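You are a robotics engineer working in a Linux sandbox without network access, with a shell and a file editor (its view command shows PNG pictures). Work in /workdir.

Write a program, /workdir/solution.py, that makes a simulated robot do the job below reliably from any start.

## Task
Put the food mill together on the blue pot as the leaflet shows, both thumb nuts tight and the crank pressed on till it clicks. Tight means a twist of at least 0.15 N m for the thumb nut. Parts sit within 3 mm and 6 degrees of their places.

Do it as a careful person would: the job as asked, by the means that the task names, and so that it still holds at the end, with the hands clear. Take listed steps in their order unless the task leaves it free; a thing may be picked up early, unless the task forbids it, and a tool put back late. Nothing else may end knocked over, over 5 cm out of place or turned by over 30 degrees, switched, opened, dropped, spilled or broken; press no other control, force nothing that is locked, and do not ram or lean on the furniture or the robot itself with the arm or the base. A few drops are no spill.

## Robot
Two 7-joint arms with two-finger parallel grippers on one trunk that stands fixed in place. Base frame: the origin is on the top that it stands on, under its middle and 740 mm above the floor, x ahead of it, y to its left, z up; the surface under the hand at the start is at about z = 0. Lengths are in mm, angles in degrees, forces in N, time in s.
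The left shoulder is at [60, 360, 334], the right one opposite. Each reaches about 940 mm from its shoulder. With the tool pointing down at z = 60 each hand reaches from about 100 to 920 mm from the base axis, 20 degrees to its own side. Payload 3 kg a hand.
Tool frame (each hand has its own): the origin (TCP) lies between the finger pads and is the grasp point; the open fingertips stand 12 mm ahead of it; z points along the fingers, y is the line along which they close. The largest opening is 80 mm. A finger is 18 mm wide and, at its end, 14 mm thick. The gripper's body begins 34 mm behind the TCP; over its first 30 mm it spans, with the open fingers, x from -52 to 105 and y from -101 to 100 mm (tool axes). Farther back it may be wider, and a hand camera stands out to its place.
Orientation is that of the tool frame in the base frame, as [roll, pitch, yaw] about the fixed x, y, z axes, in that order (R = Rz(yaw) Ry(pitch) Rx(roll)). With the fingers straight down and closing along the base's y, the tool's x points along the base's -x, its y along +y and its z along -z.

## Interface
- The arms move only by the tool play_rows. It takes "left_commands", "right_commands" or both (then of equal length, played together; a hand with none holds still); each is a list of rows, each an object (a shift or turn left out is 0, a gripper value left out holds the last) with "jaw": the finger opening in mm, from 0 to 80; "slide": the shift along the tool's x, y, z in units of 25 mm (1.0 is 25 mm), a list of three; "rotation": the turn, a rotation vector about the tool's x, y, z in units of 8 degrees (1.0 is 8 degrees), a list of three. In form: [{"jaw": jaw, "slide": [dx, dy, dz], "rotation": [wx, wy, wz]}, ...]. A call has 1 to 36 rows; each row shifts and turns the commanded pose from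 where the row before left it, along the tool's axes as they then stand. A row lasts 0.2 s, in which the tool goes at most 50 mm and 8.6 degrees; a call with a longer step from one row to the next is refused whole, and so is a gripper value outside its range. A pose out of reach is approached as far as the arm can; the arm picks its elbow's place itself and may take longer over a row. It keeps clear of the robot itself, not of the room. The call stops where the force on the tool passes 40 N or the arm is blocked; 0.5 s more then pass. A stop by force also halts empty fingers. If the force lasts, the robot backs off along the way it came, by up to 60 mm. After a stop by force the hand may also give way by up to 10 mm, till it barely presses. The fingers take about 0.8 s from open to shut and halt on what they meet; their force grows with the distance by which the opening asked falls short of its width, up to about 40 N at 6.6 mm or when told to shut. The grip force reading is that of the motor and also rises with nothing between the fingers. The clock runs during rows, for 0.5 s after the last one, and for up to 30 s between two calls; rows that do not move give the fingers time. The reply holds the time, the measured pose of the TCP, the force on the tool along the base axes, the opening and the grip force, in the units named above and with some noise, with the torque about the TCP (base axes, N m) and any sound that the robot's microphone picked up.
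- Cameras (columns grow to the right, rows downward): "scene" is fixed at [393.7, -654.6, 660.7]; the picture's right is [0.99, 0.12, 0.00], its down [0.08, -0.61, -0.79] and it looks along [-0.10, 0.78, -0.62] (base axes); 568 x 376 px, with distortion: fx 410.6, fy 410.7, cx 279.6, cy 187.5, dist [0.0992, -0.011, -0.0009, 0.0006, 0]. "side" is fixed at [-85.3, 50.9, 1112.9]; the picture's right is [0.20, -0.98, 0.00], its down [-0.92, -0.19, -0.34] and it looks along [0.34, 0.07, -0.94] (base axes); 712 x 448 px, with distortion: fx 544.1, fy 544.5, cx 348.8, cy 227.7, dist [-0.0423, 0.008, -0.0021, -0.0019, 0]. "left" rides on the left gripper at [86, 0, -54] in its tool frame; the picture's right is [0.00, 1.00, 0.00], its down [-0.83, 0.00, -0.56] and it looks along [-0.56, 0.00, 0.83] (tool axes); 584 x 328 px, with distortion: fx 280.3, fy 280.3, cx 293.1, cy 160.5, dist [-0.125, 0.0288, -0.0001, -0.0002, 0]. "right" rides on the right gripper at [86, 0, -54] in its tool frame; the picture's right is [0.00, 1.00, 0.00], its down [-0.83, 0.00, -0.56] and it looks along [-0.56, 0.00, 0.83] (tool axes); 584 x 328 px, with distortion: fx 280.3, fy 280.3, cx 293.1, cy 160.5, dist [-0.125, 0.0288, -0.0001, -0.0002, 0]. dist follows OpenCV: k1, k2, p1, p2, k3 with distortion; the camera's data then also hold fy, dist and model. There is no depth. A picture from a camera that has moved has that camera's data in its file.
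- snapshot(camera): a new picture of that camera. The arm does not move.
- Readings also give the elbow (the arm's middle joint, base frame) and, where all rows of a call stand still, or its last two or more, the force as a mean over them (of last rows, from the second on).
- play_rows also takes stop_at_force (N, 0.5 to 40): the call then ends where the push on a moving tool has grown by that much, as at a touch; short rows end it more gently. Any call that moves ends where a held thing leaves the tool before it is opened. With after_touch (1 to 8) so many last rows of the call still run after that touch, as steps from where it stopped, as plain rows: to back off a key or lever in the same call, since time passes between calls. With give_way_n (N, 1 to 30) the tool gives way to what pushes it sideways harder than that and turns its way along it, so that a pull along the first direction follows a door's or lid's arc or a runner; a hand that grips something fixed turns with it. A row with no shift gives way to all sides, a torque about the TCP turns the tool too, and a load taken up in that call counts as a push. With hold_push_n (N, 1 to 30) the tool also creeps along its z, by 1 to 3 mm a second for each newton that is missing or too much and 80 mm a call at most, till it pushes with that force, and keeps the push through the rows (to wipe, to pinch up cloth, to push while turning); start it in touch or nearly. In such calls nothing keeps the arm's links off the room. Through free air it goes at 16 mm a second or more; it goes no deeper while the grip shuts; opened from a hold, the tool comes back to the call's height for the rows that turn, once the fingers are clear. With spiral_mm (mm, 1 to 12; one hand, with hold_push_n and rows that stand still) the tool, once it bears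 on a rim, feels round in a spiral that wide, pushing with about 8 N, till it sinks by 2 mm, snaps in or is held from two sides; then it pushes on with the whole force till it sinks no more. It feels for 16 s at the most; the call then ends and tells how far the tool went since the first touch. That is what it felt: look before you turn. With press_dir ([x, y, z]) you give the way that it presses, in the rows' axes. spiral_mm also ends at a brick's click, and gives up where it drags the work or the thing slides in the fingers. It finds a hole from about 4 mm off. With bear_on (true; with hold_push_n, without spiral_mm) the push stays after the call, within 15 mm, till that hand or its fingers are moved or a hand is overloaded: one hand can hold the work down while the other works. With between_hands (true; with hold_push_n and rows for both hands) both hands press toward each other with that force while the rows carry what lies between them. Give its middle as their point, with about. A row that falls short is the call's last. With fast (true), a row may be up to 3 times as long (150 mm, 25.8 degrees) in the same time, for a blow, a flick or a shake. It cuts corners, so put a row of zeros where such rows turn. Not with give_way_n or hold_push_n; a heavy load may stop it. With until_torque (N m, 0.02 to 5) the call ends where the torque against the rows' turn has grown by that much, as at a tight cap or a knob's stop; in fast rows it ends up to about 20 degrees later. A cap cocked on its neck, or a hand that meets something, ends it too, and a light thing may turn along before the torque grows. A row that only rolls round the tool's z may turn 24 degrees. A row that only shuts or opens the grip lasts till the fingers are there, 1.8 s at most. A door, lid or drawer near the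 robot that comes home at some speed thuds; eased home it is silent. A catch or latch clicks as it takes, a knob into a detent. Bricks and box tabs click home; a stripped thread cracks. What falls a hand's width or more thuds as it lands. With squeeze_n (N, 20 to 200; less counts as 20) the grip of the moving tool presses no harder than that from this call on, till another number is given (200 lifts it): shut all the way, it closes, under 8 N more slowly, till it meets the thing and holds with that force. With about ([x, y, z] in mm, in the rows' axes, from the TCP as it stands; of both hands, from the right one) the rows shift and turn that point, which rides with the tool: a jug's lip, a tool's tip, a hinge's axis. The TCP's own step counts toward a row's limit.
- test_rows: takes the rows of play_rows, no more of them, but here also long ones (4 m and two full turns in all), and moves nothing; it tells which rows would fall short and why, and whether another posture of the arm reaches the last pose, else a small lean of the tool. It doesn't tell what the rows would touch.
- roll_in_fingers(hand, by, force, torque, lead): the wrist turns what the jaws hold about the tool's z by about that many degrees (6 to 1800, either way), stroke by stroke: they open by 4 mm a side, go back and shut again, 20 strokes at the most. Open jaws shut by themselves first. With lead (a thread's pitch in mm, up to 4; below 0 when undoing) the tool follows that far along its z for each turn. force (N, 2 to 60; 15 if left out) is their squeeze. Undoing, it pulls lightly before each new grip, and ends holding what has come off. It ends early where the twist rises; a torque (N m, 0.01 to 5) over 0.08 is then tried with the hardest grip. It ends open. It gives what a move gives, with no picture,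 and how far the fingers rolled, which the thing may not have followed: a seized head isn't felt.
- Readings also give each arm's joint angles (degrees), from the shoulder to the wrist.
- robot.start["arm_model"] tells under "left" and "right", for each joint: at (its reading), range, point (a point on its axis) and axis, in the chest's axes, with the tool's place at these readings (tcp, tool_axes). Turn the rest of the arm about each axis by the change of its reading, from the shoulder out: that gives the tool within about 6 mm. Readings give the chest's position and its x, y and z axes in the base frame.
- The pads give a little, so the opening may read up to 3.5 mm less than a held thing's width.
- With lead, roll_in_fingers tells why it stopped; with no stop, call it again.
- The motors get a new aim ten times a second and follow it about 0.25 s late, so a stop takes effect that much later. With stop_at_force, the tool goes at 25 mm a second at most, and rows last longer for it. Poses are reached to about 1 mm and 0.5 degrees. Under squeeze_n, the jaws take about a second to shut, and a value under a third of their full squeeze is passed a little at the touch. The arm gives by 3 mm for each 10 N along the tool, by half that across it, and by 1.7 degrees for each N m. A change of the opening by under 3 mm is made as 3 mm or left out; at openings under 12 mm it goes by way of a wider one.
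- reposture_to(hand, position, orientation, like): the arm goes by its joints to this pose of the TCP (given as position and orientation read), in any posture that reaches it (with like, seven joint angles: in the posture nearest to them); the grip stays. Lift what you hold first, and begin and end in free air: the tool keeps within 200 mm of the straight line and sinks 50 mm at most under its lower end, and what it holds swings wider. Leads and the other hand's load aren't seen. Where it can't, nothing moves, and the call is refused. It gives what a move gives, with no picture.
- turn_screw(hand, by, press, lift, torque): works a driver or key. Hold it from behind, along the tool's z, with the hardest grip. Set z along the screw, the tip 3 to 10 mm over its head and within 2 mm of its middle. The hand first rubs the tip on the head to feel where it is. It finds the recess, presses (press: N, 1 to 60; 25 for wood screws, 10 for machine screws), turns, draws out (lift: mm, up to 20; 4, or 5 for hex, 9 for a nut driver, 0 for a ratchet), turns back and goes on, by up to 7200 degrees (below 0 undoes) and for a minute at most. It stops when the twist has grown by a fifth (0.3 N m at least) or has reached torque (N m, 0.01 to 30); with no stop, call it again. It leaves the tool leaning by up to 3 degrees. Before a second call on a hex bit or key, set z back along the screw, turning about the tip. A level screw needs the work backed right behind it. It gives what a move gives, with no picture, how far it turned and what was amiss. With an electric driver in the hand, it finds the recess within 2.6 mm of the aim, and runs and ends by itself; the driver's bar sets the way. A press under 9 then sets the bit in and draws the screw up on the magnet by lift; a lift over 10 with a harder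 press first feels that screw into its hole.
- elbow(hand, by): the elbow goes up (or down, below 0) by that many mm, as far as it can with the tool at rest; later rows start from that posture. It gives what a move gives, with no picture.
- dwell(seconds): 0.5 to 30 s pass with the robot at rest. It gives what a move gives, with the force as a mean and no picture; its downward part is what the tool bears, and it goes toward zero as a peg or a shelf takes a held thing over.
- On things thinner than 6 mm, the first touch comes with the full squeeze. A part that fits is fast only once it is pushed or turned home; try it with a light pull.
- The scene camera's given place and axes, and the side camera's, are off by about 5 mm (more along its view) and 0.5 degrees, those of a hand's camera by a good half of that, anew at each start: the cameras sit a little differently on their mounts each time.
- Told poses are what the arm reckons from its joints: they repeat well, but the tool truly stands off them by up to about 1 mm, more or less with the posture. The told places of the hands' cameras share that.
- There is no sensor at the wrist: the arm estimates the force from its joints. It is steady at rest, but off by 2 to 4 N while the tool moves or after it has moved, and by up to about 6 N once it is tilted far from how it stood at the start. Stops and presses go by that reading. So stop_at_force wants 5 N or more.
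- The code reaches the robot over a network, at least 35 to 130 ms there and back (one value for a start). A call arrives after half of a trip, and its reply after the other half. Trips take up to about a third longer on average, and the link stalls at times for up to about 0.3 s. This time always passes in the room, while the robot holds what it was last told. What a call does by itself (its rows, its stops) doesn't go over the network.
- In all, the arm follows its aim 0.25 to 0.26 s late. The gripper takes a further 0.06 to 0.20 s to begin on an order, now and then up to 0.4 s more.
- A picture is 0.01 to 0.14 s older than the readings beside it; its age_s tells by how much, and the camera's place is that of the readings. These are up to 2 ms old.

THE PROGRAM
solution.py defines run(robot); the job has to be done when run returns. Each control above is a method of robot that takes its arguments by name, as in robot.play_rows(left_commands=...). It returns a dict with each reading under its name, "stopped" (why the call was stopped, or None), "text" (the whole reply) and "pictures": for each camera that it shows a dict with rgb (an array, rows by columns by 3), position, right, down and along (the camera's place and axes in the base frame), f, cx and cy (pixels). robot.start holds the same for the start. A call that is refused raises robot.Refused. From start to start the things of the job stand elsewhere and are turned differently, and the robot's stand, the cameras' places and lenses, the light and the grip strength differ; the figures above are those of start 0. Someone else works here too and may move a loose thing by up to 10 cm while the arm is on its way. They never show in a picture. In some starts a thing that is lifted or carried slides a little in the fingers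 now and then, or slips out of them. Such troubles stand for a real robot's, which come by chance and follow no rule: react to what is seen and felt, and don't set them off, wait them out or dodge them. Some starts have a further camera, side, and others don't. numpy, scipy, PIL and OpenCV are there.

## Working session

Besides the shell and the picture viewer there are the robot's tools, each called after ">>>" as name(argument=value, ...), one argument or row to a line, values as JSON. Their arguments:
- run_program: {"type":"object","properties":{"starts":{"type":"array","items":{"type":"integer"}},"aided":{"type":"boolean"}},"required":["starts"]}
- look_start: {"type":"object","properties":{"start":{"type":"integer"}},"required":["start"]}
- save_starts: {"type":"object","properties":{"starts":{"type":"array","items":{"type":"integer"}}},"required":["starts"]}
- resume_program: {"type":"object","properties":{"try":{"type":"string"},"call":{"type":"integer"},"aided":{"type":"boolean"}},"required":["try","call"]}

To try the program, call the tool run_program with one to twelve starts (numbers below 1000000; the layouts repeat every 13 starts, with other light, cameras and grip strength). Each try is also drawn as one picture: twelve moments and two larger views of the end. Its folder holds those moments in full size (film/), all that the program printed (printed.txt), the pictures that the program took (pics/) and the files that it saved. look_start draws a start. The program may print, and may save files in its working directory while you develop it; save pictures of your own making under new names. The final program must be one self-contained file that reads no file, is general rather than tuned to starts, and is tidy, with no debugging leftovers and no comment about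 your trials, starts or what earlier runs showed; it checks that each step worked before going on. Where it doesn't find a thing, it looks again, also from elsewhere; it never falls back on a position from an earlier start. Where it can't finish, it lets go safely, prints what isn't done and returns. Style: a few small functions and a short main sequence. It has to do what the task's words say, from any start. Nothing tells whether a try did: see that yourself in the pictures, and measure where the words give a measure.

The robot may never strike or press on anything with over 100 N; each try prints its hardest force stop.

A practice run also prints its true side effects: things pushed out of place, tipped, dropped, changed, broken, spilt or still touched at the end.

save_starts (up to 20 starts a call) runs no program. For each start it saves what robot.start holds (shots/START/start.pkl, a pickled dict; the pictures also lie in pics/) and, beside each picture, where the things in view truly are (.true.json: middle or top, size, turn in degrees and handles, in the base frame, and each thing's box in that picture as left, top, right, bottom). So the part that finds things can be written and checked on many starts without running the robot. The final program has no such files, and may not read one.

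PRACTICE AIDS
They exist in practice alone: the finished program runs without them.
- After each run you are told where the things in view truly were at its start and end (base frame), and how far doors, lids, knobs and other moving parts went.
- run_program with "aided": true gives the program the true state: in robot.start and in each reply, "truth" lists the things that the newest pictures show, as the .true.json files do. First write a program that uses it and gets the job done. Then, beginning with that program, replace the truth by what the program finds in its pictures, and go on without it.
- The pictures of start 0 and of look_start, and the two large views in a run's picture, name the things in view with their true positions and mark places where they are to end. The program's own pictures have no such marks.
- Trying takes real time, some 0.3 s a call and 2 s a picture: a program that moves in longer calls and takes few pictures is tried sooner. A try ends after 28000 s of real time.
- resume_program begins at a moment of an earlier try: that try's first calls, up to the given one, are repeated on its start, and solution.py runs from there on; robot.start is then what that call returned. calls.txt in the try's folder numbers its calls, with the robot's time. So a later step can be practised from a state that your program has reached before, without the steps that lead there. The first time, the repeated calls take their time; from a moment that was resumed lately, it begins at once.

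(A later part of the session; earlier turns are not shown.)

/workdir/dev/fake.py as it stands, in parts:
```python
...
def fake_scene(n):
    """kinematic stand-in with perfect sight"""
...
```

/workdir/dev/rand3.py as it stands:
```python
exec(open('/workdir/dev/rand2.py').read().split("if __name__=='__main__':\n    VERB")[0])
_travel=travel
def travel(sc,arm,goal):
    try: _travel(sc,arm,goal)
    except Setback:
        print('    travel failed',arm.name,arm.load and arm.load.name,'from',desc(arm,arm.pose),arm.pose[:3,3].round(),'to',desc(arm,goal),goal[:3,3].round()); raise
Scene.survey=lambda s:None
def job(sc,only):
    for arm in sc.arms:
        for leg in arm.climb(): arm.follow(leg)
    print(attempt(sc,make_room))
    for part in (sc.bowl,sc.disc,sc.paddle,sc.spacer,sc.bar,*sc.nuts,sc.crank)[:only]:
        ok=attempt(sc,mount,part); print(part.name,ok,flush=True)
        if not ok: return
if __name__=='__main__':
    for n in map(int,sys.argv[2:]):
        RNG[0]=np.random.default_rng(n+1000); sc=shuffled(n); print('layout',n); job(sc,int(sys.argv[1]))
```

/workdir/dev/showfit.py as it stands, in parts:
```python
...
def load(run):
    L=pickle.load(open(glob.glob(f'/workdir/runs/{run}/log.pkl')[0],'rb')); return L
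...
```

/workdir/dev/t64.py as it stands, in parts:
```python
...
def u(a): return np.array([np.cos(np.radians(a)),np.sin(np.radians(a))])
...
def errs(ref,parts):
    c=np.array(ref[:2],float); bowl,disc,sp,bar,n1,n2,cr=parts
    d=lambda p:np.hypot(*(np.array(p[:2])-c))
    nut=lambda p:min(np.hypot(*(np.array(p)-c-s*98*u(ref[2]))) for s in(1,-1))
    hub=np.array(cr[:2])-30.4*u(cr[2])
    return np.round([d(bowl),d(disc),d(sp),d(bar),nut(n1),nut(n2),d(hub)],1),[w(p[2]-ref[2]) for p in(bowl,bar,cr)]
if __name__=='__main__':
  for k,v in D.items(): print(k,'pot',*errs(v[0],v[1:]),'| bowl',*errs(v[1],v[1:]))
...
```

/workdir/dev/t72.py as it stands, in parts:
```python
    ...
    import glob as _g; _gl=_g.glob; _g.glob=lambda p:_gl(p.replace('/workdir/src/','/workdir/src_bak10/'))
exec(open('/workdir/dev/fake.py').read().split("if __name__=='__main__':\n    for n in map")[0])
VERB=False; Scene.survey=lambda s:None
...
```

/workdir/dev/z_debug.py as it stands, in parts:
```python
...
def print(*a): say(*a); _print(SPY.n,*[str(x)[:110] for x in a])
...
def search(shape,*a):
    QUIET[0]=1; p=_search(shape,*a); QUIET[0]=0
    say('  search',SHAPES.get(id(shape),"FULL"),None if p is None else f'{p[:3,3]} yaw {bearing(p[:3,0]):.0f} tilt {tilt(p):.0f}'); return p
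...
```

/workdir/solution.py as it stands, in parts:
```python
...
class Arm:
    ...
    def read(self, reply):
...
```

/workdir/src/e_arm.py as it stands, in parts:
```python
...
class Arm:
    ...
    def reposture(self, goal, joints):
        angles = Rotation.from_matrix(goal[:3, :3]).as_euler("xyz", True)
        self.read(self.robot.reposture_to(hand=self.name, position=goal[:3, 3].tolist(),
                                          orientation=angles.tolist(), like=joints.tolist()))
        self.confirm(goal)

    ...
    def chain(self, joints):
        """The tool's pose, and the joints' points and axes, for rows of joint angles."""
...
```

>>> run_program(
  starts=[603,604,605,606,607,608,609,610,611,612,613,614],
)

```text
start 603: the program ran to its end; ended at 1743 s after 875 calls; force stops 0; side effects: none; picture: runs/055_start603/film.png
truly, at the start (base frame, mm): enamel pot middle [473.0, -48.0, 45.0], turned -92.0 degrees; mill bowl middle [470.0, -321.0, 48.0], turned -107.0 degrees; sieve disc middle [654.0, 218.0, 10.0], turned 18.0 degrees; mill paddle middle [342.0, 388.0, 52.0], turned 149.0 degrees; spacer sleeve middle [444.0, 208.0, 8.0], turned -23.0 degrees; cross bar middle [350.0, 200.0, 18.0], turned 88.0 degrees; thumb nut middle [544.0, 224.0, 8.0], turned 57.0 degrees; thumb nut middle [610.0, 115.0, 8.0], turned 164.0 degrees; mill crank middle [601.0, 348.0, 10.0], turned -30.0 degrees; bar rest middle [350.0, 200.0, 7.0], turned 88.0 degrees
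truly, at the end (base frame, mm): enamel pot middle [473.0, -47.0, 45.0], turned -92.0 degrees; mill bowl middle [473.0, -47.0, 108.0], turned -91.0 degrees; sieve disc middle [474.0, -48.0, 73.0], turned -13.0 degrees; mill paddle middle [477.0, -45.0, 120.0], turned 90.0 degrees; spacer sleeve middle [474.0, -48.0, 126.0], turned -52.0 degrees; cross bar middle [474.0, -48.0, 139.0], turned 89.0 degrees; thumb nut middle [476.0, 51.0, 151.0], turned -5.0 degrees; thumb nut middle [471.0, -145.0, 151.0], turned 113.0 degrees; mill crank middle [475.0, -17.0, 179.0], turned 89.0 degrees
The mill is together.

start 604: the program ran to its end; ended at 1626 s after 849 calls; force stops 0; side effects: none; picture: runs/055_start604/film.png
truly, at the start (base frame, mm): enamel pot middle [524.0, 20.0, 45.0], turned 20.0 degrees; mill bowl middle [572.0, -281.0, 48.0], turned -7.0 degrees; sieve disc middle [512.0, 228.0, 10.0], turned 85.0 degrees; mill paddle middle [356.0, 488.0, 52.0], turned -155.0 degrees; spacer sleeve middle [634.0, 248.0, 8.0], turned -121.0 degrees; cross bar middle [311.0, 284.0, 18.0], turned 80.0 degrees; thumb nut middle [348.0, 112.0, 8.0], turned 37.0 degrees; thumb nut middle [707.0, 308.0, 8.0], turned -177.0 degrees; mill crank middle [543.0, 414.0, 10.0], turned 90.0 degrees; bar rest middle [311.0, 284.0, 7.0], turned 80.0 degrees; leaflet middle [204.0, -101.0, 133.0], turned 92.0 degrees
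truly, at the end (base frame, mm): enamel pot middle [524.0, 20.0, 45.0], turned 20.0 degrees; mill bowl middle [523.0, 21.0, 108.0], turned 19.0 degrees; sieve disc middle [523.0, 21.0, 73.0], turned 74.0 degrees; mill paddle middle [522.0, 23.0, 120.0], turned 140.0 degrees; spacer sleeve middle [522.0, 21.0, 126.0], turned -126.0 degrees; cross bar middle [523.0, 21.0, 139.0], turned 19.0 degrees; thumb nut middle [431.0, -12.0, 151.0], turned 12.0 degrees; thumb nut middle [615.0, 53.0, 151.0], turned 155.0 degrees; mill crank middle [493.0, 10.0, 179.0], turned -160.0 degrees
The mill is together.

start 605: the program ran to its end; ended at 1902 s after 965 calls; force stops 0; side effects: none; picture: runs/055_start605/film.png
truly, at the start (base frame, mm): enamel pot middle [204.0, 196.0, 45.0], turned -83.0 degrees; mill bowl middle [290.0, 510.0, 48.0], turned -109.0 degrees; sieve disc middle [419.0, 220.0, 10.0], turned -162.0 degrees; mill paddle middle [293.0, -153.0, 52.0], turned -22.0 degrees; spacer sleeve middle [309.0, -312.0, 8.0], turned 102.0 degrees; cross bar middle [483.0, -76.0, 18.0], turned -89.0 degrees; thumb nut middle [396.0, -186.0, 8.0], turned 154.0 degrees; thumb nut middle [154.0, -173.0, 8.0], turned 94.0 degrees; mill crank middle [122.0, -19.0, 10.0], turned 135.0 degrees; leaflet middle [681.0, 139.0, 133.0], turned -100.0 degrees; bar rest middle [483.0, -76.0, 7.0], turned -89.0 degrees
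truly, at the end (base frame, mm): enamel pot middle [203.0, 198.0, 45.0], turned -83.0 degrees; mill bowl middle [203.0, 198.0, 108.0], turned -84.0 degrees; sieve disc middle [203.0, 199.0, 73.0], turned -154.0 degrees; mill paddle middle [201.0, 196.0, 120.0], turned -81.0 degrees; spacer sleeve middle [203.0, 199.0, 126.0], turned 138.0 degrees; cross bar middle [203.0, 199.0, 139.0], turned -84.0 degrees; thumb nut middle [213.0, 101.0, 151.0], turned 167.0 degrees; thumb nut middle [193.0, 296.0, 151.0], turned 31.0 degrees; mill crank middle [207.0, 168.0, 179.0], turned -82.0 degrees
Setback: the paddle isn't where it was
The mill is together.

start 606: the program ran to its end; ended at 1827 s after 926 calls; force stops 0; side effects: none; picture: runs/055_start606/film.png
truly, at the start (base frame, mm): enamel pot middle [357.0, -198.0, 45.0], turned -1.0 degrees; mill bowl middle [360.0, 116.0, 48.0], turned -8.0 degrees; sieve disc middle [194.0, -295.0, 10.0], turned -97.0 degrees; mill paddle middle [156.0, -654.0, 52.0], turned -57.0 degrees; spacer sleeve middle [242.0, -417.0, 8.0], turned -50.0 degrees; cross bar middle [408.0, -466.0, 18.0], turned -107.0 degrees; thumb nut middle [471.0, -191.0, 8.0], turned 91.0 degrees; thumb nut middle [526.0, -533.0, 8.0], turned 15.0 degrees; mill crank middle [307.0, -611.0, 10.0], turned 164.0 degrees; leaflet middle [671.0, -208.0, 133.0], turned -103.0 degrees; bar rest middle [408.0, -466.0, 7.0], turned -107.0 degrees
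truly, at the end (base frame, mm): enamel pot middle [357.0, -198.0, 45.0], turned -1.0 degrees; mill bowl middle [357.0, -197.0, 108.0], turned -1.0 degrees; sieve disc middle [356.0, -197.0, 73.0], turned -129.0 degrees; mill paddle middle [359.0, -196.0, 120.0], turned 60.0 degrees; spacer sleeve middle [356.0, -197.0, 126.0], turned 11.0 degrees; cross bar middle [356.0, -197.0, 139.0], turned -1.0 degrees; thumb nut middle [259.0, -194.0, 151.0], turned 42.0 degrees; thumb nut middle [455.0, -199.0, 151.0], turned 26.0 degrees; mill crank middle [325.0, -197.0, 179.0], turned -180.0 degrees
The mill is together.

start 607: the program ran to its end; ended at 2006 s after 1068 calls; force stops 0; side effects: none; picture: runs/055_start607/film.png
truly, at the start (base frame, mm): enamel pot middle [505.0, -18.0, 45.0], turned 3.0 degrees; mill bowl middle [441.0, -409.0, 48.0], turned -144.0 degrees; sieve disc middle [717.0, 91.0, 10.0], turned -154.0 degrees; mill paddle middle [504.0, 375.0, 52.0], turned -88.0 degrees; spacer sleeve middle [391.0, 147.0, 8.0], turned 61.0 degrees; cross bar middle [321.0, 171.0, 18.0], turned 90.0 degrees; thumb nut middle [386.0, 26.0, 8.0], turned -9.0 degrees; thumb nut middle [646.0, 197.0, 8.0], turned 25.0 degrees; mill crank middle [394.0, 389.0, 10.0], turned -138.0 degrees; bar rest middle [321.0, 171.0, 7.0], turned 90.0 degrees
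truly, at the end (base frame, mm): enamel pot middle [505.0, -18.0, 45.0], turned 3.0 degrees; mill bowl middle [504.0, -18.0, 108.0], turned -178.0 degrees; sieve disc middle [504.0, -18.0, 73.0], turned 170.0 degrees; mill paddle middle [501.0, -19.0, 120.0], turned -116.0 degrees; spacer sleeve middle [503.0, -18.0, 126.0], turned 35.0 degrees; cross bar middle [504.0, -18.0, 139.0], turned 2.0 degrees; thumb nut middle [602.0, -14.0, 151.0], turned -54.0 degrees; thumb nut middle [406.0, -21.0, 151.0], turned -28.0 degrees; mill crank middle [472.0, -20.0, 179.0], turned -177.0 degrees
Setback: the sieve disc isn't where it was
The mill is together.

start 608: the program ran to its end; ended at 1994 s after 971 calls; force stops 0; side effects: none; picture: runs/055_start608/film.png
truly, at the start (base frame, mm): enamel pot middle [318.0, -279.0, 45.0], turned 2.0 degrees; mill bowl middle [390.0, 38.0, 48.0], turned -167.0 degrees; sieve disc middle [200.0, -615.0, 10.0], turned 151.0 degrees; mill paddle middle [391.0, -683.0, 52.0], turned 165.0 degrees; spacer sleeve middle [521.0, -163.0, 8.0], turned -48.0 degrees; cross bar middle [472.0, -461.0, 18.0], turned -92.0 degrees; thumb nut middle [438.0, -213.0, 8.0], turned -123.0 degrees; thumb nut middle [551.0, -552.0, 8.0], turned 123.0 degrees; mill crank middle [290.0, -487.0, 10.0], turned 174.0 degrees; leaflet middle [686.0, -140.0, 133.0], turned -82.0 degrees; bar rest middle [472.0, -461.0, 7.0], turned -92.0 degrees
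truly, at the end (base frame, mm): enamel pot middle [317.0, -279.0, 45.0], turned 2.0 degrees; mill bowl middle [317.0, -279.0, 108.0], turned -178.0 degrees; sieve disc middle [316.0, -279.0, 73.0], turned -143.0 degrees; mill paddle middle [314.0, -280.0, 120.0], turned -117.0 degrees; spacer sleeve middle [317.0, -279.0, 126.0], turned -76.0 degrees; cross bar middle [316.0, -279.0, 139.0], turned 2.0 degrees; thumb nut middle [415.0, -276.0, 151.0], turned -140.0 degrees; thumb nut middle [219.0, -282.0, 151.0], turned 155.0 degrees; mill crank middle [348.0, -277.0, 179.0], turned 2.0 degrees; scrap tray middle [375.0, 930.0, 13.0], turned -90.0 degrees
Setback: the sieve disc isn't where it was
The mill is together.

start 609: the program ran to its end; ended at 1818 s after 913 calls; force stops 0; side effects: none; picture: runs/055_start609/film.png
truly, at the start (base frame, mm): enamel pot middle [281.0, 173.0, 45.0], turned -76.0 degrees; mill bowl middle [378.0, 428.0, 48.0], turned -88.0 degrees; sieve disc middle [209.0, -50.0, 10.0], turned -118.0 degrees; mill paddle middle [422.0, -262.0, 52.0], turned 38.0 degrees; spacer sleeve middle [474.0, 132.0, 8.0], turned 167.0 degrees; cross bar middle [425.0, -65.0, 18.0], turned -114.0 degrees; thumb nut middle [520.0, 270.0, 8.0], turned 142.0 degrees; thumb nut middle [117.0, -212.0, 8.0], turned 2.0 degrees; mill crank middle [253.0, -252.0, 10.0], turned 175.0 degrees; bar rest middle [425.0, -65.0, 7.0], turned -114.0 degrees; leaflet middle [692.0, 180.0, 133.0], turned -81.0 degrees
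truly, at the end (base frame, mm): enamel pot middle [281.0, 173.0, 45.0], turned -76.0 degrees; mill bowl middle [280.0, 173.0, 108.0], turned -76.0 degrees; sieve disc middle [280.0, 173.0, 73.0], turned -102.0 degrees; mill paddle middle [282.0, 175.0, 120.0], turned 105.0 degrees; spacer sleeve middle [281.0, 172.0, 126.0], turned -179.0 degrees; cross bar middle [280.0, 172.0, 139.0], turned -77.0 degrees; thumb nut middle [257.0, 268.0, 151.0], turned 142.0 degrees; thumb nut middle [304.0, 78.0, 151.0], turned -35.0 degrees; mill crank middle [288.0, 141.0, 179.0], turned -76.0 degrees
Setback: the sieve disc isn't where it was
The mill is together.

start 610: the program ran to its end; ended at 1710 s after 862 calls; force stops 0; side effects: none; picture: runs/055_start610/film.png
truly, at the start (base frame, mm): enamel pot middle [266.0, 187.0, 45.0], turned -90.0 degrees; mill bowl middle [299.0, 504.0, 48.0], turned -123.0 degrees; sieve disc middle [280.0, -52.0, 10.0], turned -122.0 degrees; mill paddle middle [417.0, -272.0, 52.0], turned -128.0 degrees; spacer sleeve middle [338.0, 302.0, 8.0], turned 9.0 degrees; cross bar middle [532.0, -84.0, 18.0], turned -86.0 degrees; thumb nut middle [474.0, 186.0, 8.0], turned -137.0 degrees; thumb nut middle [353.0, 58.0, 8.0], turned 176.0 degrees; mill crank middle [131.0, -91.0, 10.0], turned -82.0 degrees; bar rest middle [532.0, -84.0, 7.0], turned -86.0 degrees; leaflet middle [636.0, 275.0, 133.0], turned -93.0 degrees
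truly, at the end (base frame, mm): enamel pot middle [266.0, 187.0, 45.0], turned -90.0 degrees; mill bowl middle [266.0, 188.0, 108.0], turned 90.0 degrees; sieve disc middle [266.0, 188.0, 73.0], turned -120.0 degrees; mill paddle middle [264.0, 185.0, 120.0], turned -90.0 degrees; spacer sleeve middle [266.0, 187.0, 126.0], turned 4.0 degrees; cross bar middle [266.0, 188.0, 139.0], turned -90.0 degrees; thumb nut middle [266.0, 286.0, 151.0], turned -126.0 degrees; thumb nut middle [266.0, 90.0, 151.0], turned 156.0 degrees; mill crank middle [266.0, 156.0, 179.0], turned -90.0 degrees
The mill is together.

start 611: the program ran to its end; ended at 1944 s after 971 calls; force stops 0; side effects: none; picture: runs/055_start611/film.png
truly, at the start (base frame, mm): enamel pot middle [183.0, 148.0, 45.0], turned -98.0 degrees; mill bowl middle [364.0, 452.0, 48.0], turned 78.0 degrees; sieve disc middle [72.0, -135.0, 10.0], turned 88.0 degrees; mill paddle middle [326.0, -172.0, 52.0], turned -10.0 degrees; spacer sleeve middle [350.0, 93.0, 8.0], turned -25.0 degrees; cross bar middle [507.0, 53.0, 18.0], turned -80.0 degrees; thumb nut middle [356.0, 22.0, 8.0], turned 136.0 degrees; thumb nut middle [432.0, -220.0, 8.0], turned -8.0 degrees; mill crank middle [165.0, -17.0, 10.0], turned 36.0 degrees; leaflet middle [671.0, 127.0, 133.0], turned -89.0 degrees; bar rest middle [507.0, 53.0, 7.0], turned -80.0 degrees
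truly, at the end (base frame, mm): enamel pot middle [184.0, 149.0, 45.0], turned -97.0 degrees; mill bowl middle [184.0, 149.0, 108.0], turned 82.0 degrees; sieve disc middle [183.0, 150.0, 73.0], turned -161.0 degrees; mill paddle middle [184.0, 147.0, 120.0], turned -36.0 degrees; spacer sleeve middle [184.0, 151.0, 126.0], turned 6.0 degrees; cross bar middle [184.0, 150.0, 139.0], turned -98.0 degrees; thumb nut middle [197.0, 246.0, 151.0], turned 138.0 degrees; thumb nut middle [171.0, 52.0, 151.0], turned 35.0 degrees; mill crank middle [187.0, 181.0, 179.0], turned 84.0 degrees
Setback: the crank slipped out of the fingers
The mill is together.

start 612: the program ran to its end; ended at 1722 s after 830 calls; force stops 0; side effects: none; picture: runs/055_start612/film.png
truly, at the start (base frame, mm): enamel pot middle [405.0, 168.0, 45.0], turned -77.0 degrees; mill bowl middle [305.0, 513.0, 48.0], turned 21.0 degrees; sieve disc middle [158.0, -7.0, 10.0], turned -74.0 degrees; mill paddle middle [244.0, -284.0, 52.0], turned 62.0 degrees; spacer sleeve middle [299.0, -46.0, 8.0], turned -23.0 degrees; cross bar middle [416.0, -89.0, 18.0], turned -79.0 degrees; thumb nut middle [202.0, 157.0, 8.0], turned -1.0 degrees; thumb nut middle [494.0, -4.0, 8.0], turned 20.0 degrees; mill crank middle [304.0, -183.0, 10.0], turned 0.0 degrees; leaflet middle [689.0, 239.0, 133.0], turned -83.0 degrees; bar rest middle [416.0, -89.0, 7.0], turned -79.0 degrees
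truly, at the end (base frame, mm): enamel pot middle [405.0, 168.0, 45.0], turned -77.0 degrees; mill bowl middle [405.0, 168.0, 108.0], turned -78.0 degrees; sieve disc middle [404.0, 167.0, 73.0], turned -94.0 degrees; mill paddle middle [406.0, 170.0, 120.0], turned 103.0 degrees; spacer sleeve middle [404.0, 168.0, 126.0], turned -10.0 degrees; cross bar middle [405.0, 167.0, 139.0], turned -78.0 degrees; thumb nut middle [425.0, 72.0, 151.0], turned -40.0 degrees; thumb nut middle [384.0, 264.0, 151.0], turned 9.0 degrees; mill crank middle [397.0, 198.0, 179.0], turned 103.0 degrees
The mill is together.

start 613: the program ran to its end; ended at 1729 s after 870 calls; force stops 0; side effects: none; picture: runs/055_start613/film.png
truly, at the start (base frame, mm): enamel pot middle [468.0, 1.0, 45.0], turned 175.0 degrees; mill bowl middle [576.0, -336.0, 48.0], turned -65.0 degrees; sieve disc middle [625.0, 223.0, 10.0], turned -5.0 degrees; mill paddle middle [398.0, 463.0, 52.0], turned -5.0 degrees; spacer sleeve middle [691.0, 326.0, 8.0], turned -99.0 degrees; cross bar middle [340.0, 283.0, 18.0], turned 97.0 degrees; thumb nut middle [337.0, 48.0, 8.0], turned 116.0 degrees; thumb nut middle [518.0, 210.0, 8.0], turned -62.0 degrees; mill crank middle [609.0, 41.0, 10.0], turned -101.0 degrees; bar rest middle [340.0, 283.0, 7.0], turned 97.0 degrees
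truly, at the end (base frame, mm): enamel pot middle [468.0, 1.0, 45.0], turned 175.0 degrees; mill bowl middle [467.0, 2.0, 108.0], turned -4.0 degrees; sieve disc middle [467.0, 3.0, 73.0], turned -38.0 degrees; mill paddle middle [466.0, 0.0, 120.0], turned -63.0 degrees; spacer sleeve middle [468.0, 3.0, 126.0], turned -129.0 degrees; cross bar middle [468.0, 3.0, 139.0], turned -4.0 degrees; thumb nut middle [565.0, -5.0, 151.0], turned 35.0 degrees; thumb nut middle [370.0, 9.0, 151.0], turned -112.0 degrees; mill crank middle [437.0, 6.0, 179.0], turned 176.0 degrees
The mill is together.

start 614: the program ran to its end; ended at 2025 s after 1012 calls; force stops 0; side effects: none; picture: runs/055_start614/film.png
truly, at the start (base frame, mm): enamel pot middle [622.0, 82.0, 45.0], turned 172.0 degrees; mill bowl middle [925.0, 89.0, 48.0], turned -67.0 degrees; sieve disc middle [433.0, 236.0, 10.0], turned -97.0 degrees; mill paddle middle [84.0, 168.0, 52.0], turned -9.0 degrees; spacer sleeve middle [357.0, -109.0, 8.0], turned 20.0 degrees; cross bar middle [328.0, 29.0, 18.0], turned 179.0 degrees; thumb nut middle [224.0, 243.0, 8.0], turned 128.0 degrees; thumb nut middle [348.0, 124.0, 8.0], turned -102.0 degrees; mill crank middle [326.0, 349.0, 10.0], turned -72.0 degrees; leaflet middle [674.0, -263.0, 133.0], turned 176.0 degrees; bar rest middle [328.0, 29.0, 7.0], turned 179.0 degrees
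truly, at the end (base frame, mm): enamel pot middle [621.0, 82.0, 45.0], turned 172.0 degrees; mill bowl middle [622.0, 82.0, 108.0], turned -8.0 degrees; sieve disc middle [622.0, 83.0, 73.0], turned -107.0 degrees; mill paddle middle [623.0, 80.0, 120.0], turned -7.0 degrees; spacer sleeve middle [621.0, 83.0, 126.0], turned 45.0 degrees; cross bar middle [621.0, 83.0, 139.0], turned 172.0 degrees; thumb nut middle [525.0, 97.0, 151.0], turned 65.0 degrees; thumb nut middle [719.0, 68.0, 151.0], turned -162.0 degrees; mill crank middle [590.0, 87.0, 179.0], turned 173.0 degrees
Setback: the sieve disc isn't where it was
Setback: the crank slipped out of the fingers
The mill is together.
```

```bash
cd /workdir && cat > dev/t74.py <<'EOF'
import numpy as np
src=open('/workdir/dev/t64.py').read(); exec(src[src.index('def u('):src.index("if __name__")])
D={603:[(473,-47,-92),(473,-47,-91),(474,-48),(474,-48),(474,-48,89),(476,51),(471,-145),(475,-17,89)],
604:[(524,20,20),(523,21,19),(523,21),(522,21),(523,21,19),(431,-12),(615,53),(493,10,-160)],
605:[(203,198,-83),(203,198,-84),(203,199),(203,199),(203,199,-84),(213,101),(193,296),(207,168,-82)],
606:[(357,-198,-1),(357,-197,-1),(356,-197),(356,-197),(356,-197,-1),(259,-194),(455,-199),(325,-197,-180)],
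607:[(505,-18,3),(504,-18,-178),(504,-18),(503,-18),(504,-18,2),(602,-14),(406,-21),(472,-20,-177)],
608:[(317,-279,2),(317,-279,-178),(316,-279),(317,-279),(316,-279,2),(415,-276),(219,-282),(348,-277,2)],
609:[(281,173,-76),(280,173,-76),(280,173),(281,172),(280,172,-77),(257,268),(304,78),(288,141,-76)],
610:[(266,187,-90),(266,188,90),(266,188),(266,187),(266,188,-90),(266,286),(266,90),(266,156,-90)],
611:[(184,149,-97),(184,149,82),(183,150),(184,151),(184,150,-98),(197,246),(171,52),(187,181,84)],
612:[(405,168,-77),(405,168,-78),(404,167),(404,168),(405,167,-78),(425,72),(384,264),(397,198,103)],
613:[(468,1,175),(467,2,-4),(467,3),(468,3),(468,3,-4),(565,-5),(370,9),(437,6,176)],
614:[(621,82,172),(622,82,-8),(622,83),(621,83),(621,83,172),(525,97),(719,68),(590,87,173)]}
for k,v in D.items(): print(k,'pot',*errs(v[0],v[1:]),'| bowl',*errs(v[1],v[1:]))
EOF
python dev/t74.py; cmp solution.py solution_055.py && echo same; grep -c "^layout" v/r5a.txt v/r5b.txt; grep -v "^layout" v/r5a.txt v/r5b.txt | sort | uniq -c | cut -c1-200; head -c 600 runs/055_start611/calls.txt; grep -il "snap" runs/055_*/calls.txt | wc -l; cat dev/mont.py | head -20
```

```text
603 pot [0.  1.4 1.4 1.4 0.4 1.4 1.5] [1, 1, 1] | bowl [0.  1.4 1.4 1.4 1.3 0.3 1.5] [0, 0, 0]
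604 pot [1.4 1.4 2.2 1.4 1.8 1.2 2.5] [-1, -1, 0] | bowl [0.  0.  1.  0.  1.3 0.7 1.6] [0, 0, 1]
605 pot [0.  1.  1.  1.  2.  2.1 0.3] [-1, -1, 1] | bowl [0.  1.  1.  1.  0.5 0.6 0.3] [0, 0, 2]
606 pot [1.  1.4 1.4 1.4 2.3 0.7 1.9] [0, 0, 1] | bowl [0.  1.  1.  1.  1.3 0.3 1.6] [0, 0, 1]
607 pot [1.  1.  2.  1.  1.4 2.4 2.7] [-1, -1, 0] | bowl [0.  0.  1.  0.  0.6 0.4 1.7] [0, 0, 1]
608 pot [0.  1.  0.  1.  0.4 0.4 1.1] [0, 0, 0] | bowl [0.  1.  0.  1.  0.4 0.4 1.1] [0, 0, 0]
609 pot [1.  1.  1.  1.4 0.3 0.7 2.5] [0, -1, 0] | bowl [0.  0.  1.4 1.  0.7 0.3 2.6] [0, -1, 0]
610 pot [1.  1.  0.  1.  1.  1.  0.6] [0, 0, 0] | bowl [0.  0.  1.  0.  0.  0.  1.6] [0, 0, 0]
611 pot [0.  1.4 2.  1.  1.1 1.1 1.8] [-1, -1, 1] | bowl [0.  1.4 2.  1.  0.6 0.6 1.8] [0, 0, 2]
612 pot [0.  1.4 1.  1.  2.1 1.2 1.2] [-1, -1, 0] | bowl [0.  1.4 1.  1.  0.4 0.6 1.2] [0, 0, 1]
613 pot [1.4 2.2 2.  2.  2.6 0.7 3. ] [1, 1, 1] | bowl [0.  1.  1.4 1.4 0.3 0.8 1.9] [0, 0, 0]
614 pot [1.  1.4 1.  1.  1.7 1.  1.5] [0, 0, 1] | bowl [0.  1.  1.4 1.4 1.4 0.4 2.2] [0, 0, 1]
same
v/r5a.txt:0
v/r5b.txt:0
      1 v/r5a.txt:nohup: failed to run command 'setsid': No such file or directory
      1 v/r5b.txt:nohup: failed to run command 'setsid': No such file or directory
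1 1.2 s play_rows
2 2.7 s play_rows
3 3.5 s play_rows
4 4.5 s play_rows
5 7.1 s reposture_to
6 9.7 s reposture_to
7 10.7 s play_rows
8 12.3 s play_rows
9 13.0 s play_rows
10 14.6 s play_rows
11 16.5 s reposture_to
12 18.4 s reposture_to
13 21.0 s reposture_to
14 22.0 s play_rows
15 24.4 s reposture_to
16 26.4 s play_rows
17 26.4 s snapshot
18 28.6 s play_rows
19 28.6 s snapshot
20 30.6 s play_rows
21 30.7 s snapshot
22 32.7 s play_rows
23 32.7 s snapshot
24 34.7 s play_rows
25 34.8 s snapshot
26 37.3 s play_rows
27 37.4 s snapshot
28 39.8 s play_rows
29 39.8 s snapshot
30 43.0 s play_rows
31 412
import sys,glob
from PIL import Image, ImageDraw
def mont(files,out,cols=2,scale=1.0,rot=False,crop=None):
    ims=[]
    for f in files:
        im=Image.open(f).convert('RGB')
        if crop: im=im.crop(crop)
        if rot: im=im.rotate(180)
        im=im.resize((int(im.width*scale),int(im.height*scale)),Image.LANCZOS)
        ImageDraw.Draw(im).text((3,3),f.split('/')[-1],fill=(255,255,0)); ims.append(im)
    w=max(i.width for i in ims);h=max(i.height for i in ims)
    M=Image.new('RGB',(w*cols,h*((len(ims)+cols-1)//cols)))
    for i,im in enumerate(ims): M.paste(im,((i%cols)*w,(i//cols)*h))
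    M.save(out)
if __name__=='__main__':
    import argparse
    a=argparse.ArgumentParser(); a.add_argument('files',nargs='+'); a.add_argument('-o',default='/workdir/v/m.png'); a.add_argument('-c',type=int,default=2); a.add_argument('-s',type=float,default=1); a.add_argument('-r',action='store_true'); a.add_argument('--crop',type=int,nargs=4)
    a=a.parse_args(); mont(a.files,a.o,a.c,a.s,a.r,a.crop)
```

```bash
cd /workdir && python - <<'EOF'
import glob
from PIL import Image, ImageDraw
ims=[]
for d in sorted(glob.glob('runs/055_start*')):
    im=Image.open(sorted(glob.glob(d+'/film/*.png'))[-1]).convert('RGB'); im=im.resize((500,int(im.height*500/im.width)),Image.LANCZOS); ImageDraw.Draw(im).text((3,3),d[-3:],fill=(255,255,0)); ims.append(im)
h=max(i.height for i in ims); M=Image.new('RGB',(2000,h*3))
for i,im in enumerate(ims): M.paste(im,(i%4*500,i//4*h))
M.save('v/m.png')
EOF
grep -i -n "snap\b\|heard\|click" runs/055_start611/calls.txt | head -3
```

```text
(no output)
```

View /workdir/v/m.png

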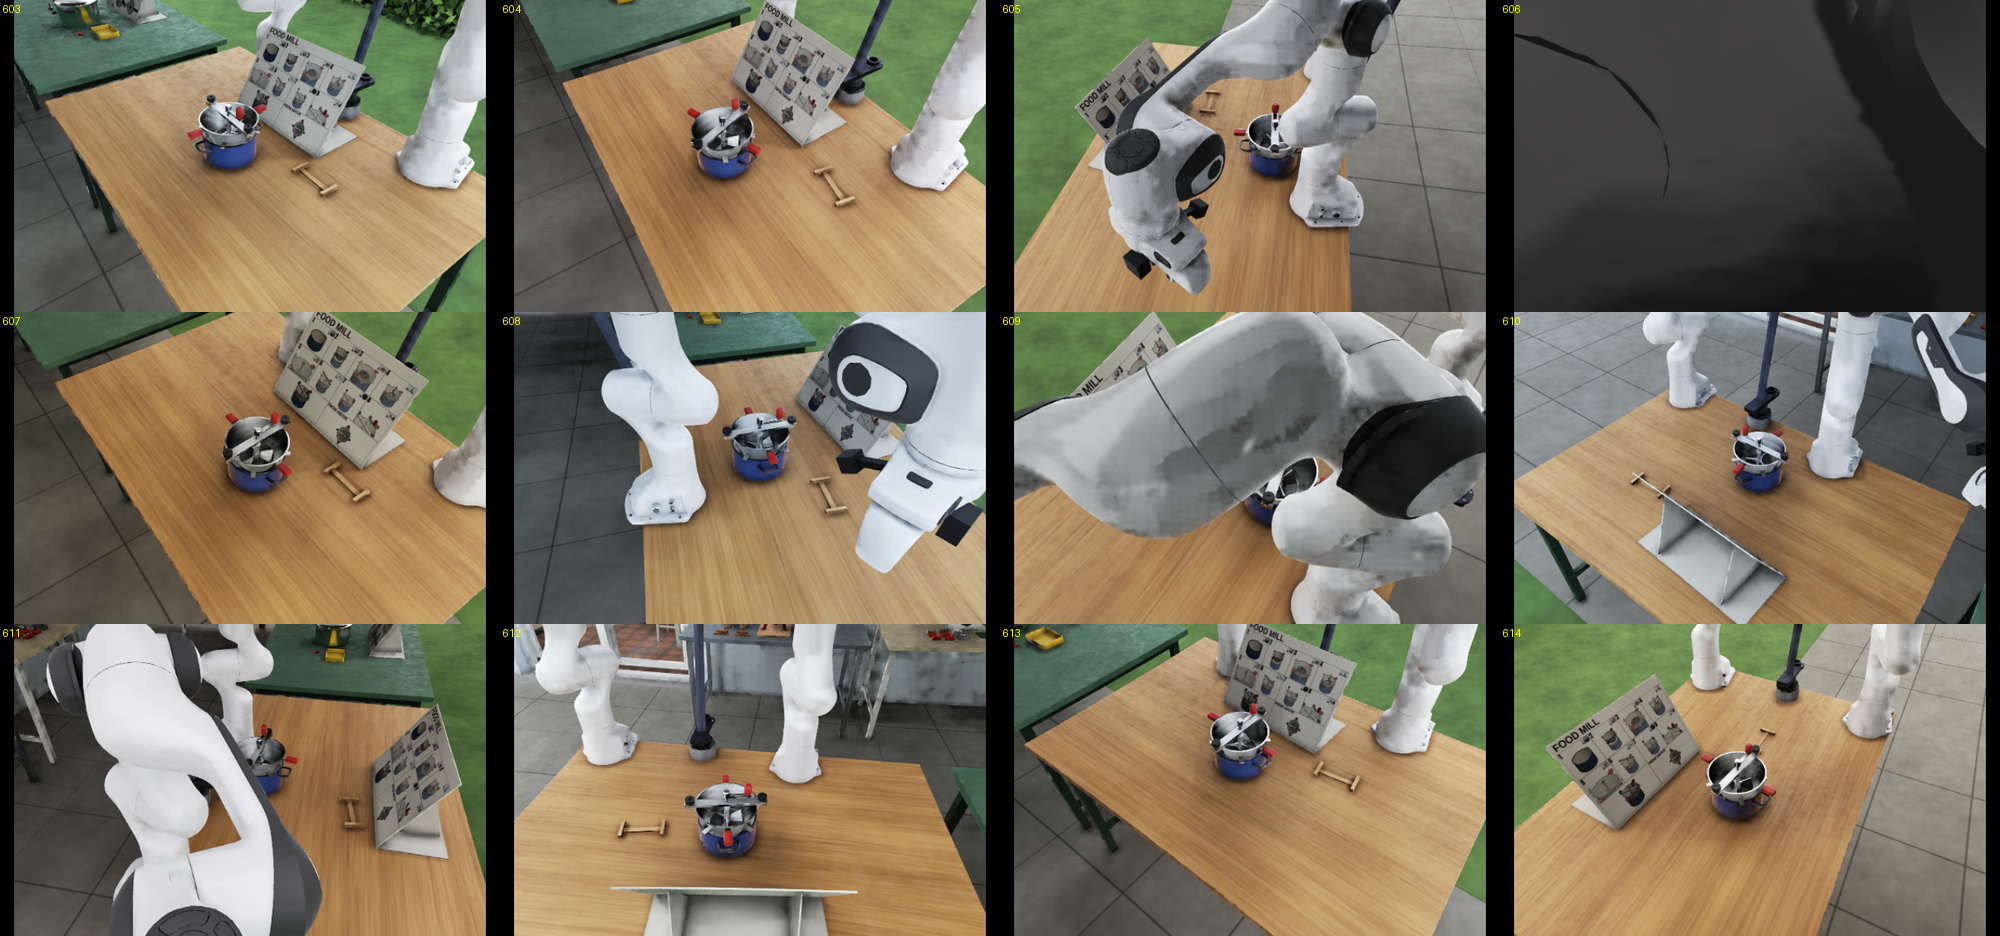

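```bash
cd /workdir && export OMP_NUM_THREADS=1 OPENBLAS_NUM_THREADS=1; python dev/rand4.py 300 325 > v/r5a.txt 2>&1 & python dev/rand4.py 325 350 > v/r5b.txt 2>&1; wait
```

```text
Still running in the background as job /tmp/bash_jobs.1000/4d6269d0a863 (pid 17237).
```

View /workdir/runs/055_start606/film.png

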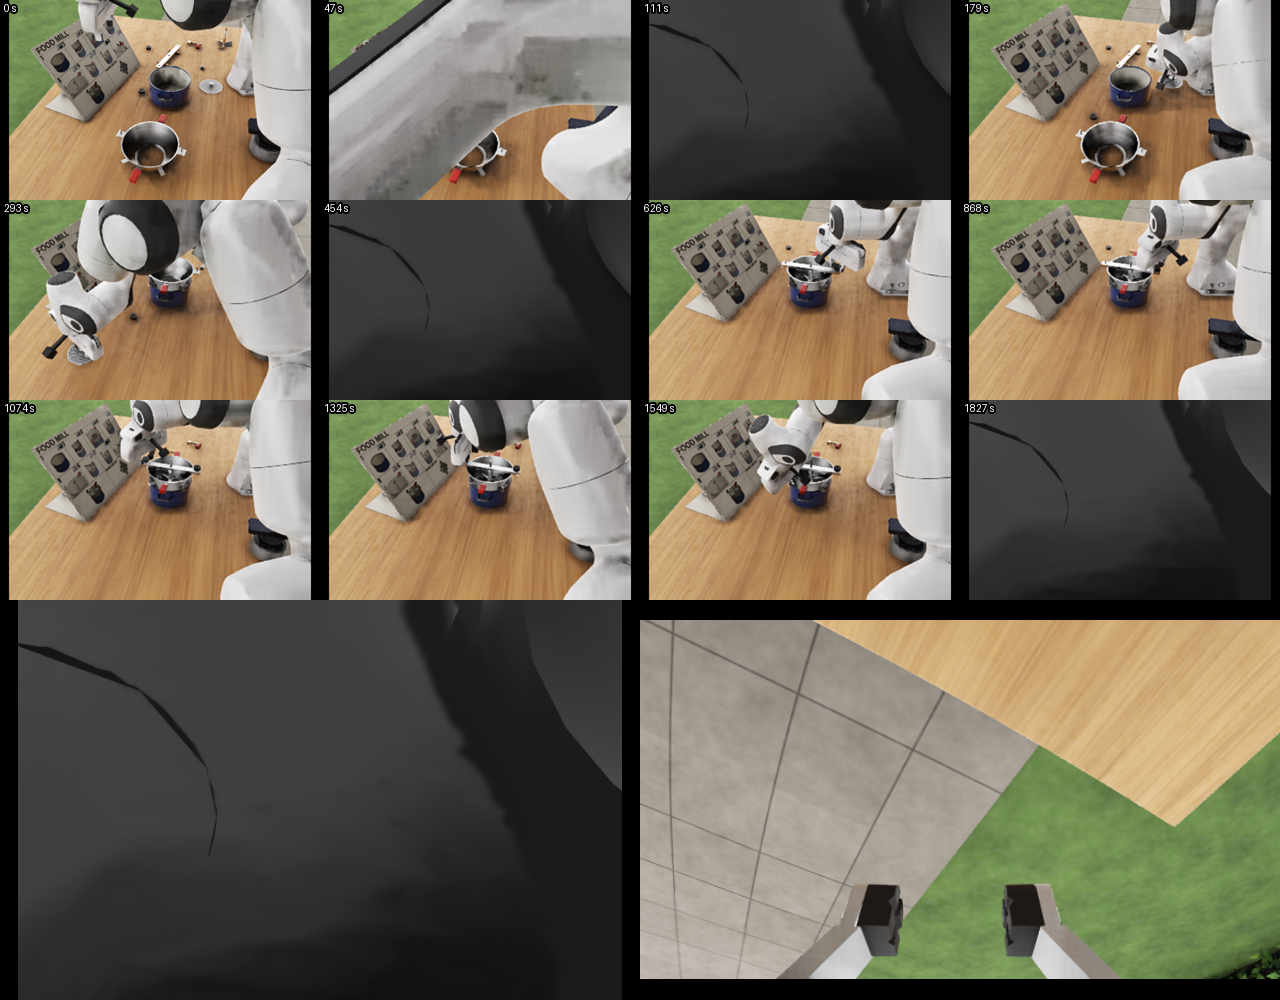

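```bash
cd /workdir && cat runs/055_start606/printed.txt; ls runs/055_start606/pics | head -8; ls runs/055_start606/pics | tail -6; python - <<'EOF'
import json,glob
for f in sorted(glob.glob('/workdir/runs/055_start606/pics/*scene*.json'))[:1]: print(f,json.load(open(f)))
EOF
```

```text
The mill is together.
000_left.json
000_left.png
000_right.json
000_right.png
000_scene.json
000_scene.png
000_side.json
000_side.png
972_left.json
972_left.png
983_left.json
983_left.png
985_left.json
985_left.png
/workdir/runs/055_start606/pics/000_scene.json {'position': [227.6, 619.7, 706.7], 'right': [-0.9769, -0.2136, 0.0], 'down': [-0.1397, 0.6392, -0.7562], 'along': [0.1615, -0.7388, -0.6543], 'f': 493.2, 'cx': 279.6, 'cy': 187.5, 'fy': 493.3, 'dist': [0.0992, -0.011, -0.0009, 0.0006, 0], 'model': 'radial', 'age_s': 0.052}
```

```bash
cd /workdir && export OMP_NUM_THREADS=1 OPENBLAS_NUM_THREADS=1; python - <<'EOF'
exec(open('/workdir/dev/fake.py').read().split("if __name__=='__main__':\n    for n in map")[0])
sc=fake_scene(8); arm=sc.arms[0]; arm.reposture(arm.home,np.array([-130,0,70,110,0,70,0.]))
_,piv,_=arm.chain(arm.joints[None]); fore=np.linspace(piv[0,3],piv[0,4],50)
print('elbow',piv[0,3].round(),'wrist',piv[0,4].round(),'camera to forearm axis',np.linalg.norm(fore-(227.6,619.7,706.7),axis=1).min().round())
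EOF
python dev/mont.py runs/055_start606/pics/972_left.png runs/055_start606/pics/983_left.png runs/055_start606/pics/985_left.png -c 3
```

```text
elbow [ 98. 435. 649.] wrist [295. 769. 587.] camera to forearm axis 94.0
```

View /workdir/v/m.png

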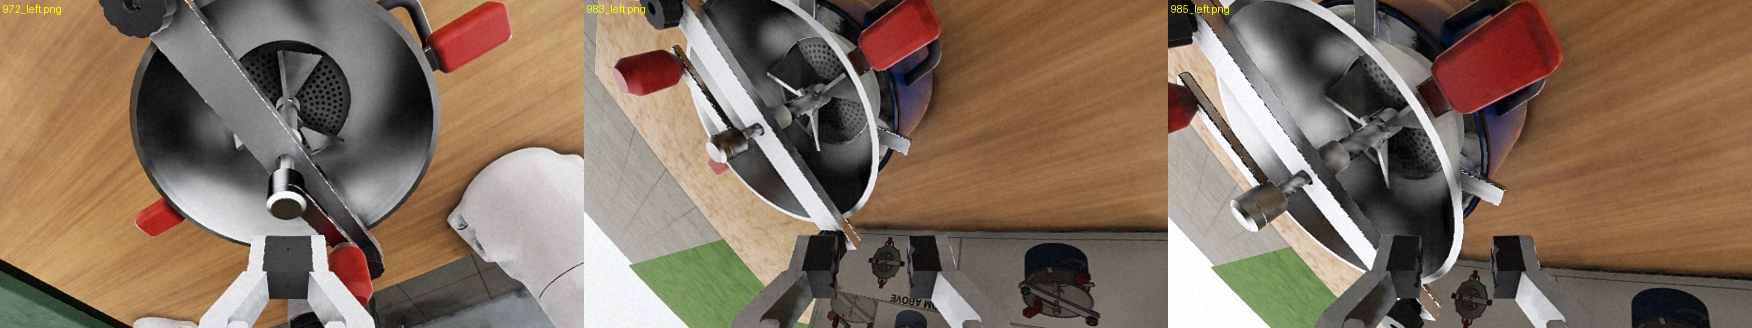

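```bash
cd /workdir && sleep 570; grep -c "^layout" v/r5a.txt v/r5b.txt; grep -v "^layout" v/r5a.txt v/r5b.txt | sort | uniq -c | cut -c1-200
```

```text
v/r5a.txt:13
v/r5b.txt:12
      1 v/r5b.txt:    travel failed right None from (r450 z380 s147 l0) [250.  48. 380.] to (r411 z105 s147 l8) [140.  43. 105.]
      1 v/r5b.txt:Setback: there is no free way for the right hand
```

```bash
cd /workdir && sleep 575; grep -c "^layout" v/r5a.txt v/r5b.txt
```

```text
v/r5a.txt:22
v/r5b.txt:20
```

```bash
cd /workdir && for i in $(seq 55); do [ -f /tmp/bash_jobs.1000/4d6269d0a863/rc ] && break; sleep 10; done; grep -c "^layout" v/r5a.txt v/r5b.txt; grep -v "^layout" v/r5a.txt v/r5b.txt | sort | uniq -c | cut -c1-200; cmp solution.py solution_055.py && cmp solution.py runs/055_start614/solution.py && echo "final file = tested file"; grep -n "open(\|pickle\|truth\|start[0-9]" solution.py; head -22 solution.py; cat runs/055_*/printed.txt | sort | uniq -c
```

```text
v/r5a.txt:25
v/r5b.txt:25
      1 v/r5a.txt:    !! short left [374.    37.66 380.  ] [ 181.95   24.77 -141.18  131.15   16.28   69.41  -30.41]
      1 v/r5a.txt:    !! short left [412.4   -1.77 380.  ] [ 170.38   23.42 -122.52  128.37   -6.38   57.49  -12.67]
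      1 v/r5a.txt:done
      1 v/r5b.txt:    travel failed right None from (r450 z380 s147 l0) [250.  48. 380.] to (r411 z105 s147 l8) [140.  43. 105.]
      1 v/r5b.txt:Setback: there is no free way for the right hand
      1 v/r5b.txt:done
final file = tested file
"""Assembles the food mill on the blue pot, as the leaflet shows.

Every part has a small 3-D model. The hand cameras find the parts by fitting
these models to their pictures, a planner picks an arm and a grip that reach both
the part and its place, and each step is checked by touch and by sight.
Lengths are in mm, angles in degrees, poses are 4 x 4 matrices in the base frame.
"""
import contextlib
import itertools
from collections import namedtuple

import cv2
import numpy as np
from scipy import ndimage
from scipy.spatial import cKDTree
from scipy.spatial.transform import Rotation


class Setback(Exception):
    """A move didn't work out; the step can be tried again after a new look."""


      2 Setback: the crank slipped out of the fingers
      1 Setback: the paddle isn't where it was
      4 Setback: the sieve disc isn't where it was
     12 The mill is together.
```

```bash
cd /workdir && python - <<'EOF'
import glob,json,re
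from PIL import Image, ImageDraw
ims=[]
for s in (605,607,608,609,611,614):
    P=sorted([(int(re.search(r'/(\d+)_',f).group(1)),f) for f in glob.glob(f'runs/055_start{s}/pics/*.png') if not '/000_' in f])
    high=[json.load(open(f[:-3]+'json'))['position'][2]>350 for _,f in P]
    firsts=[i for i in range(1,len(P)) if high[i] and not high[i-1]]
    print(s,[(P[i-1][0],P[i][0]) for i in firsts])
    for i in firsts:
        if 'x' : 
            im=Image.open(P[i-1][1]).convert('RGB').resize((438,246)); ImageDraw.Draw(im).text((3,3),f'{s} pic {P[i-1][0]}',fill=(255,255,0)); ims.append(im)
M=Image.new('RGB',(438*4,246*((len(ims)+3)//4)))
for i,im in enumerate(ims): M.paste(im,(i%4*438,i//4*246))
M.save('v/m.png')
EOF
```

```text
605 [(55, 55), (55, 55), (55, 55)]
607 [(55, 55), (55, 55)]
608 [(55, 55), (55, 55), (55, 55)]
609 [(55, 55), (55, 55)]
611 [(55, 55), (55, 55), (55, 55)]
614 [(55, 55), (55, 55), (55, 55), (55, 55), (55, 55)]
```

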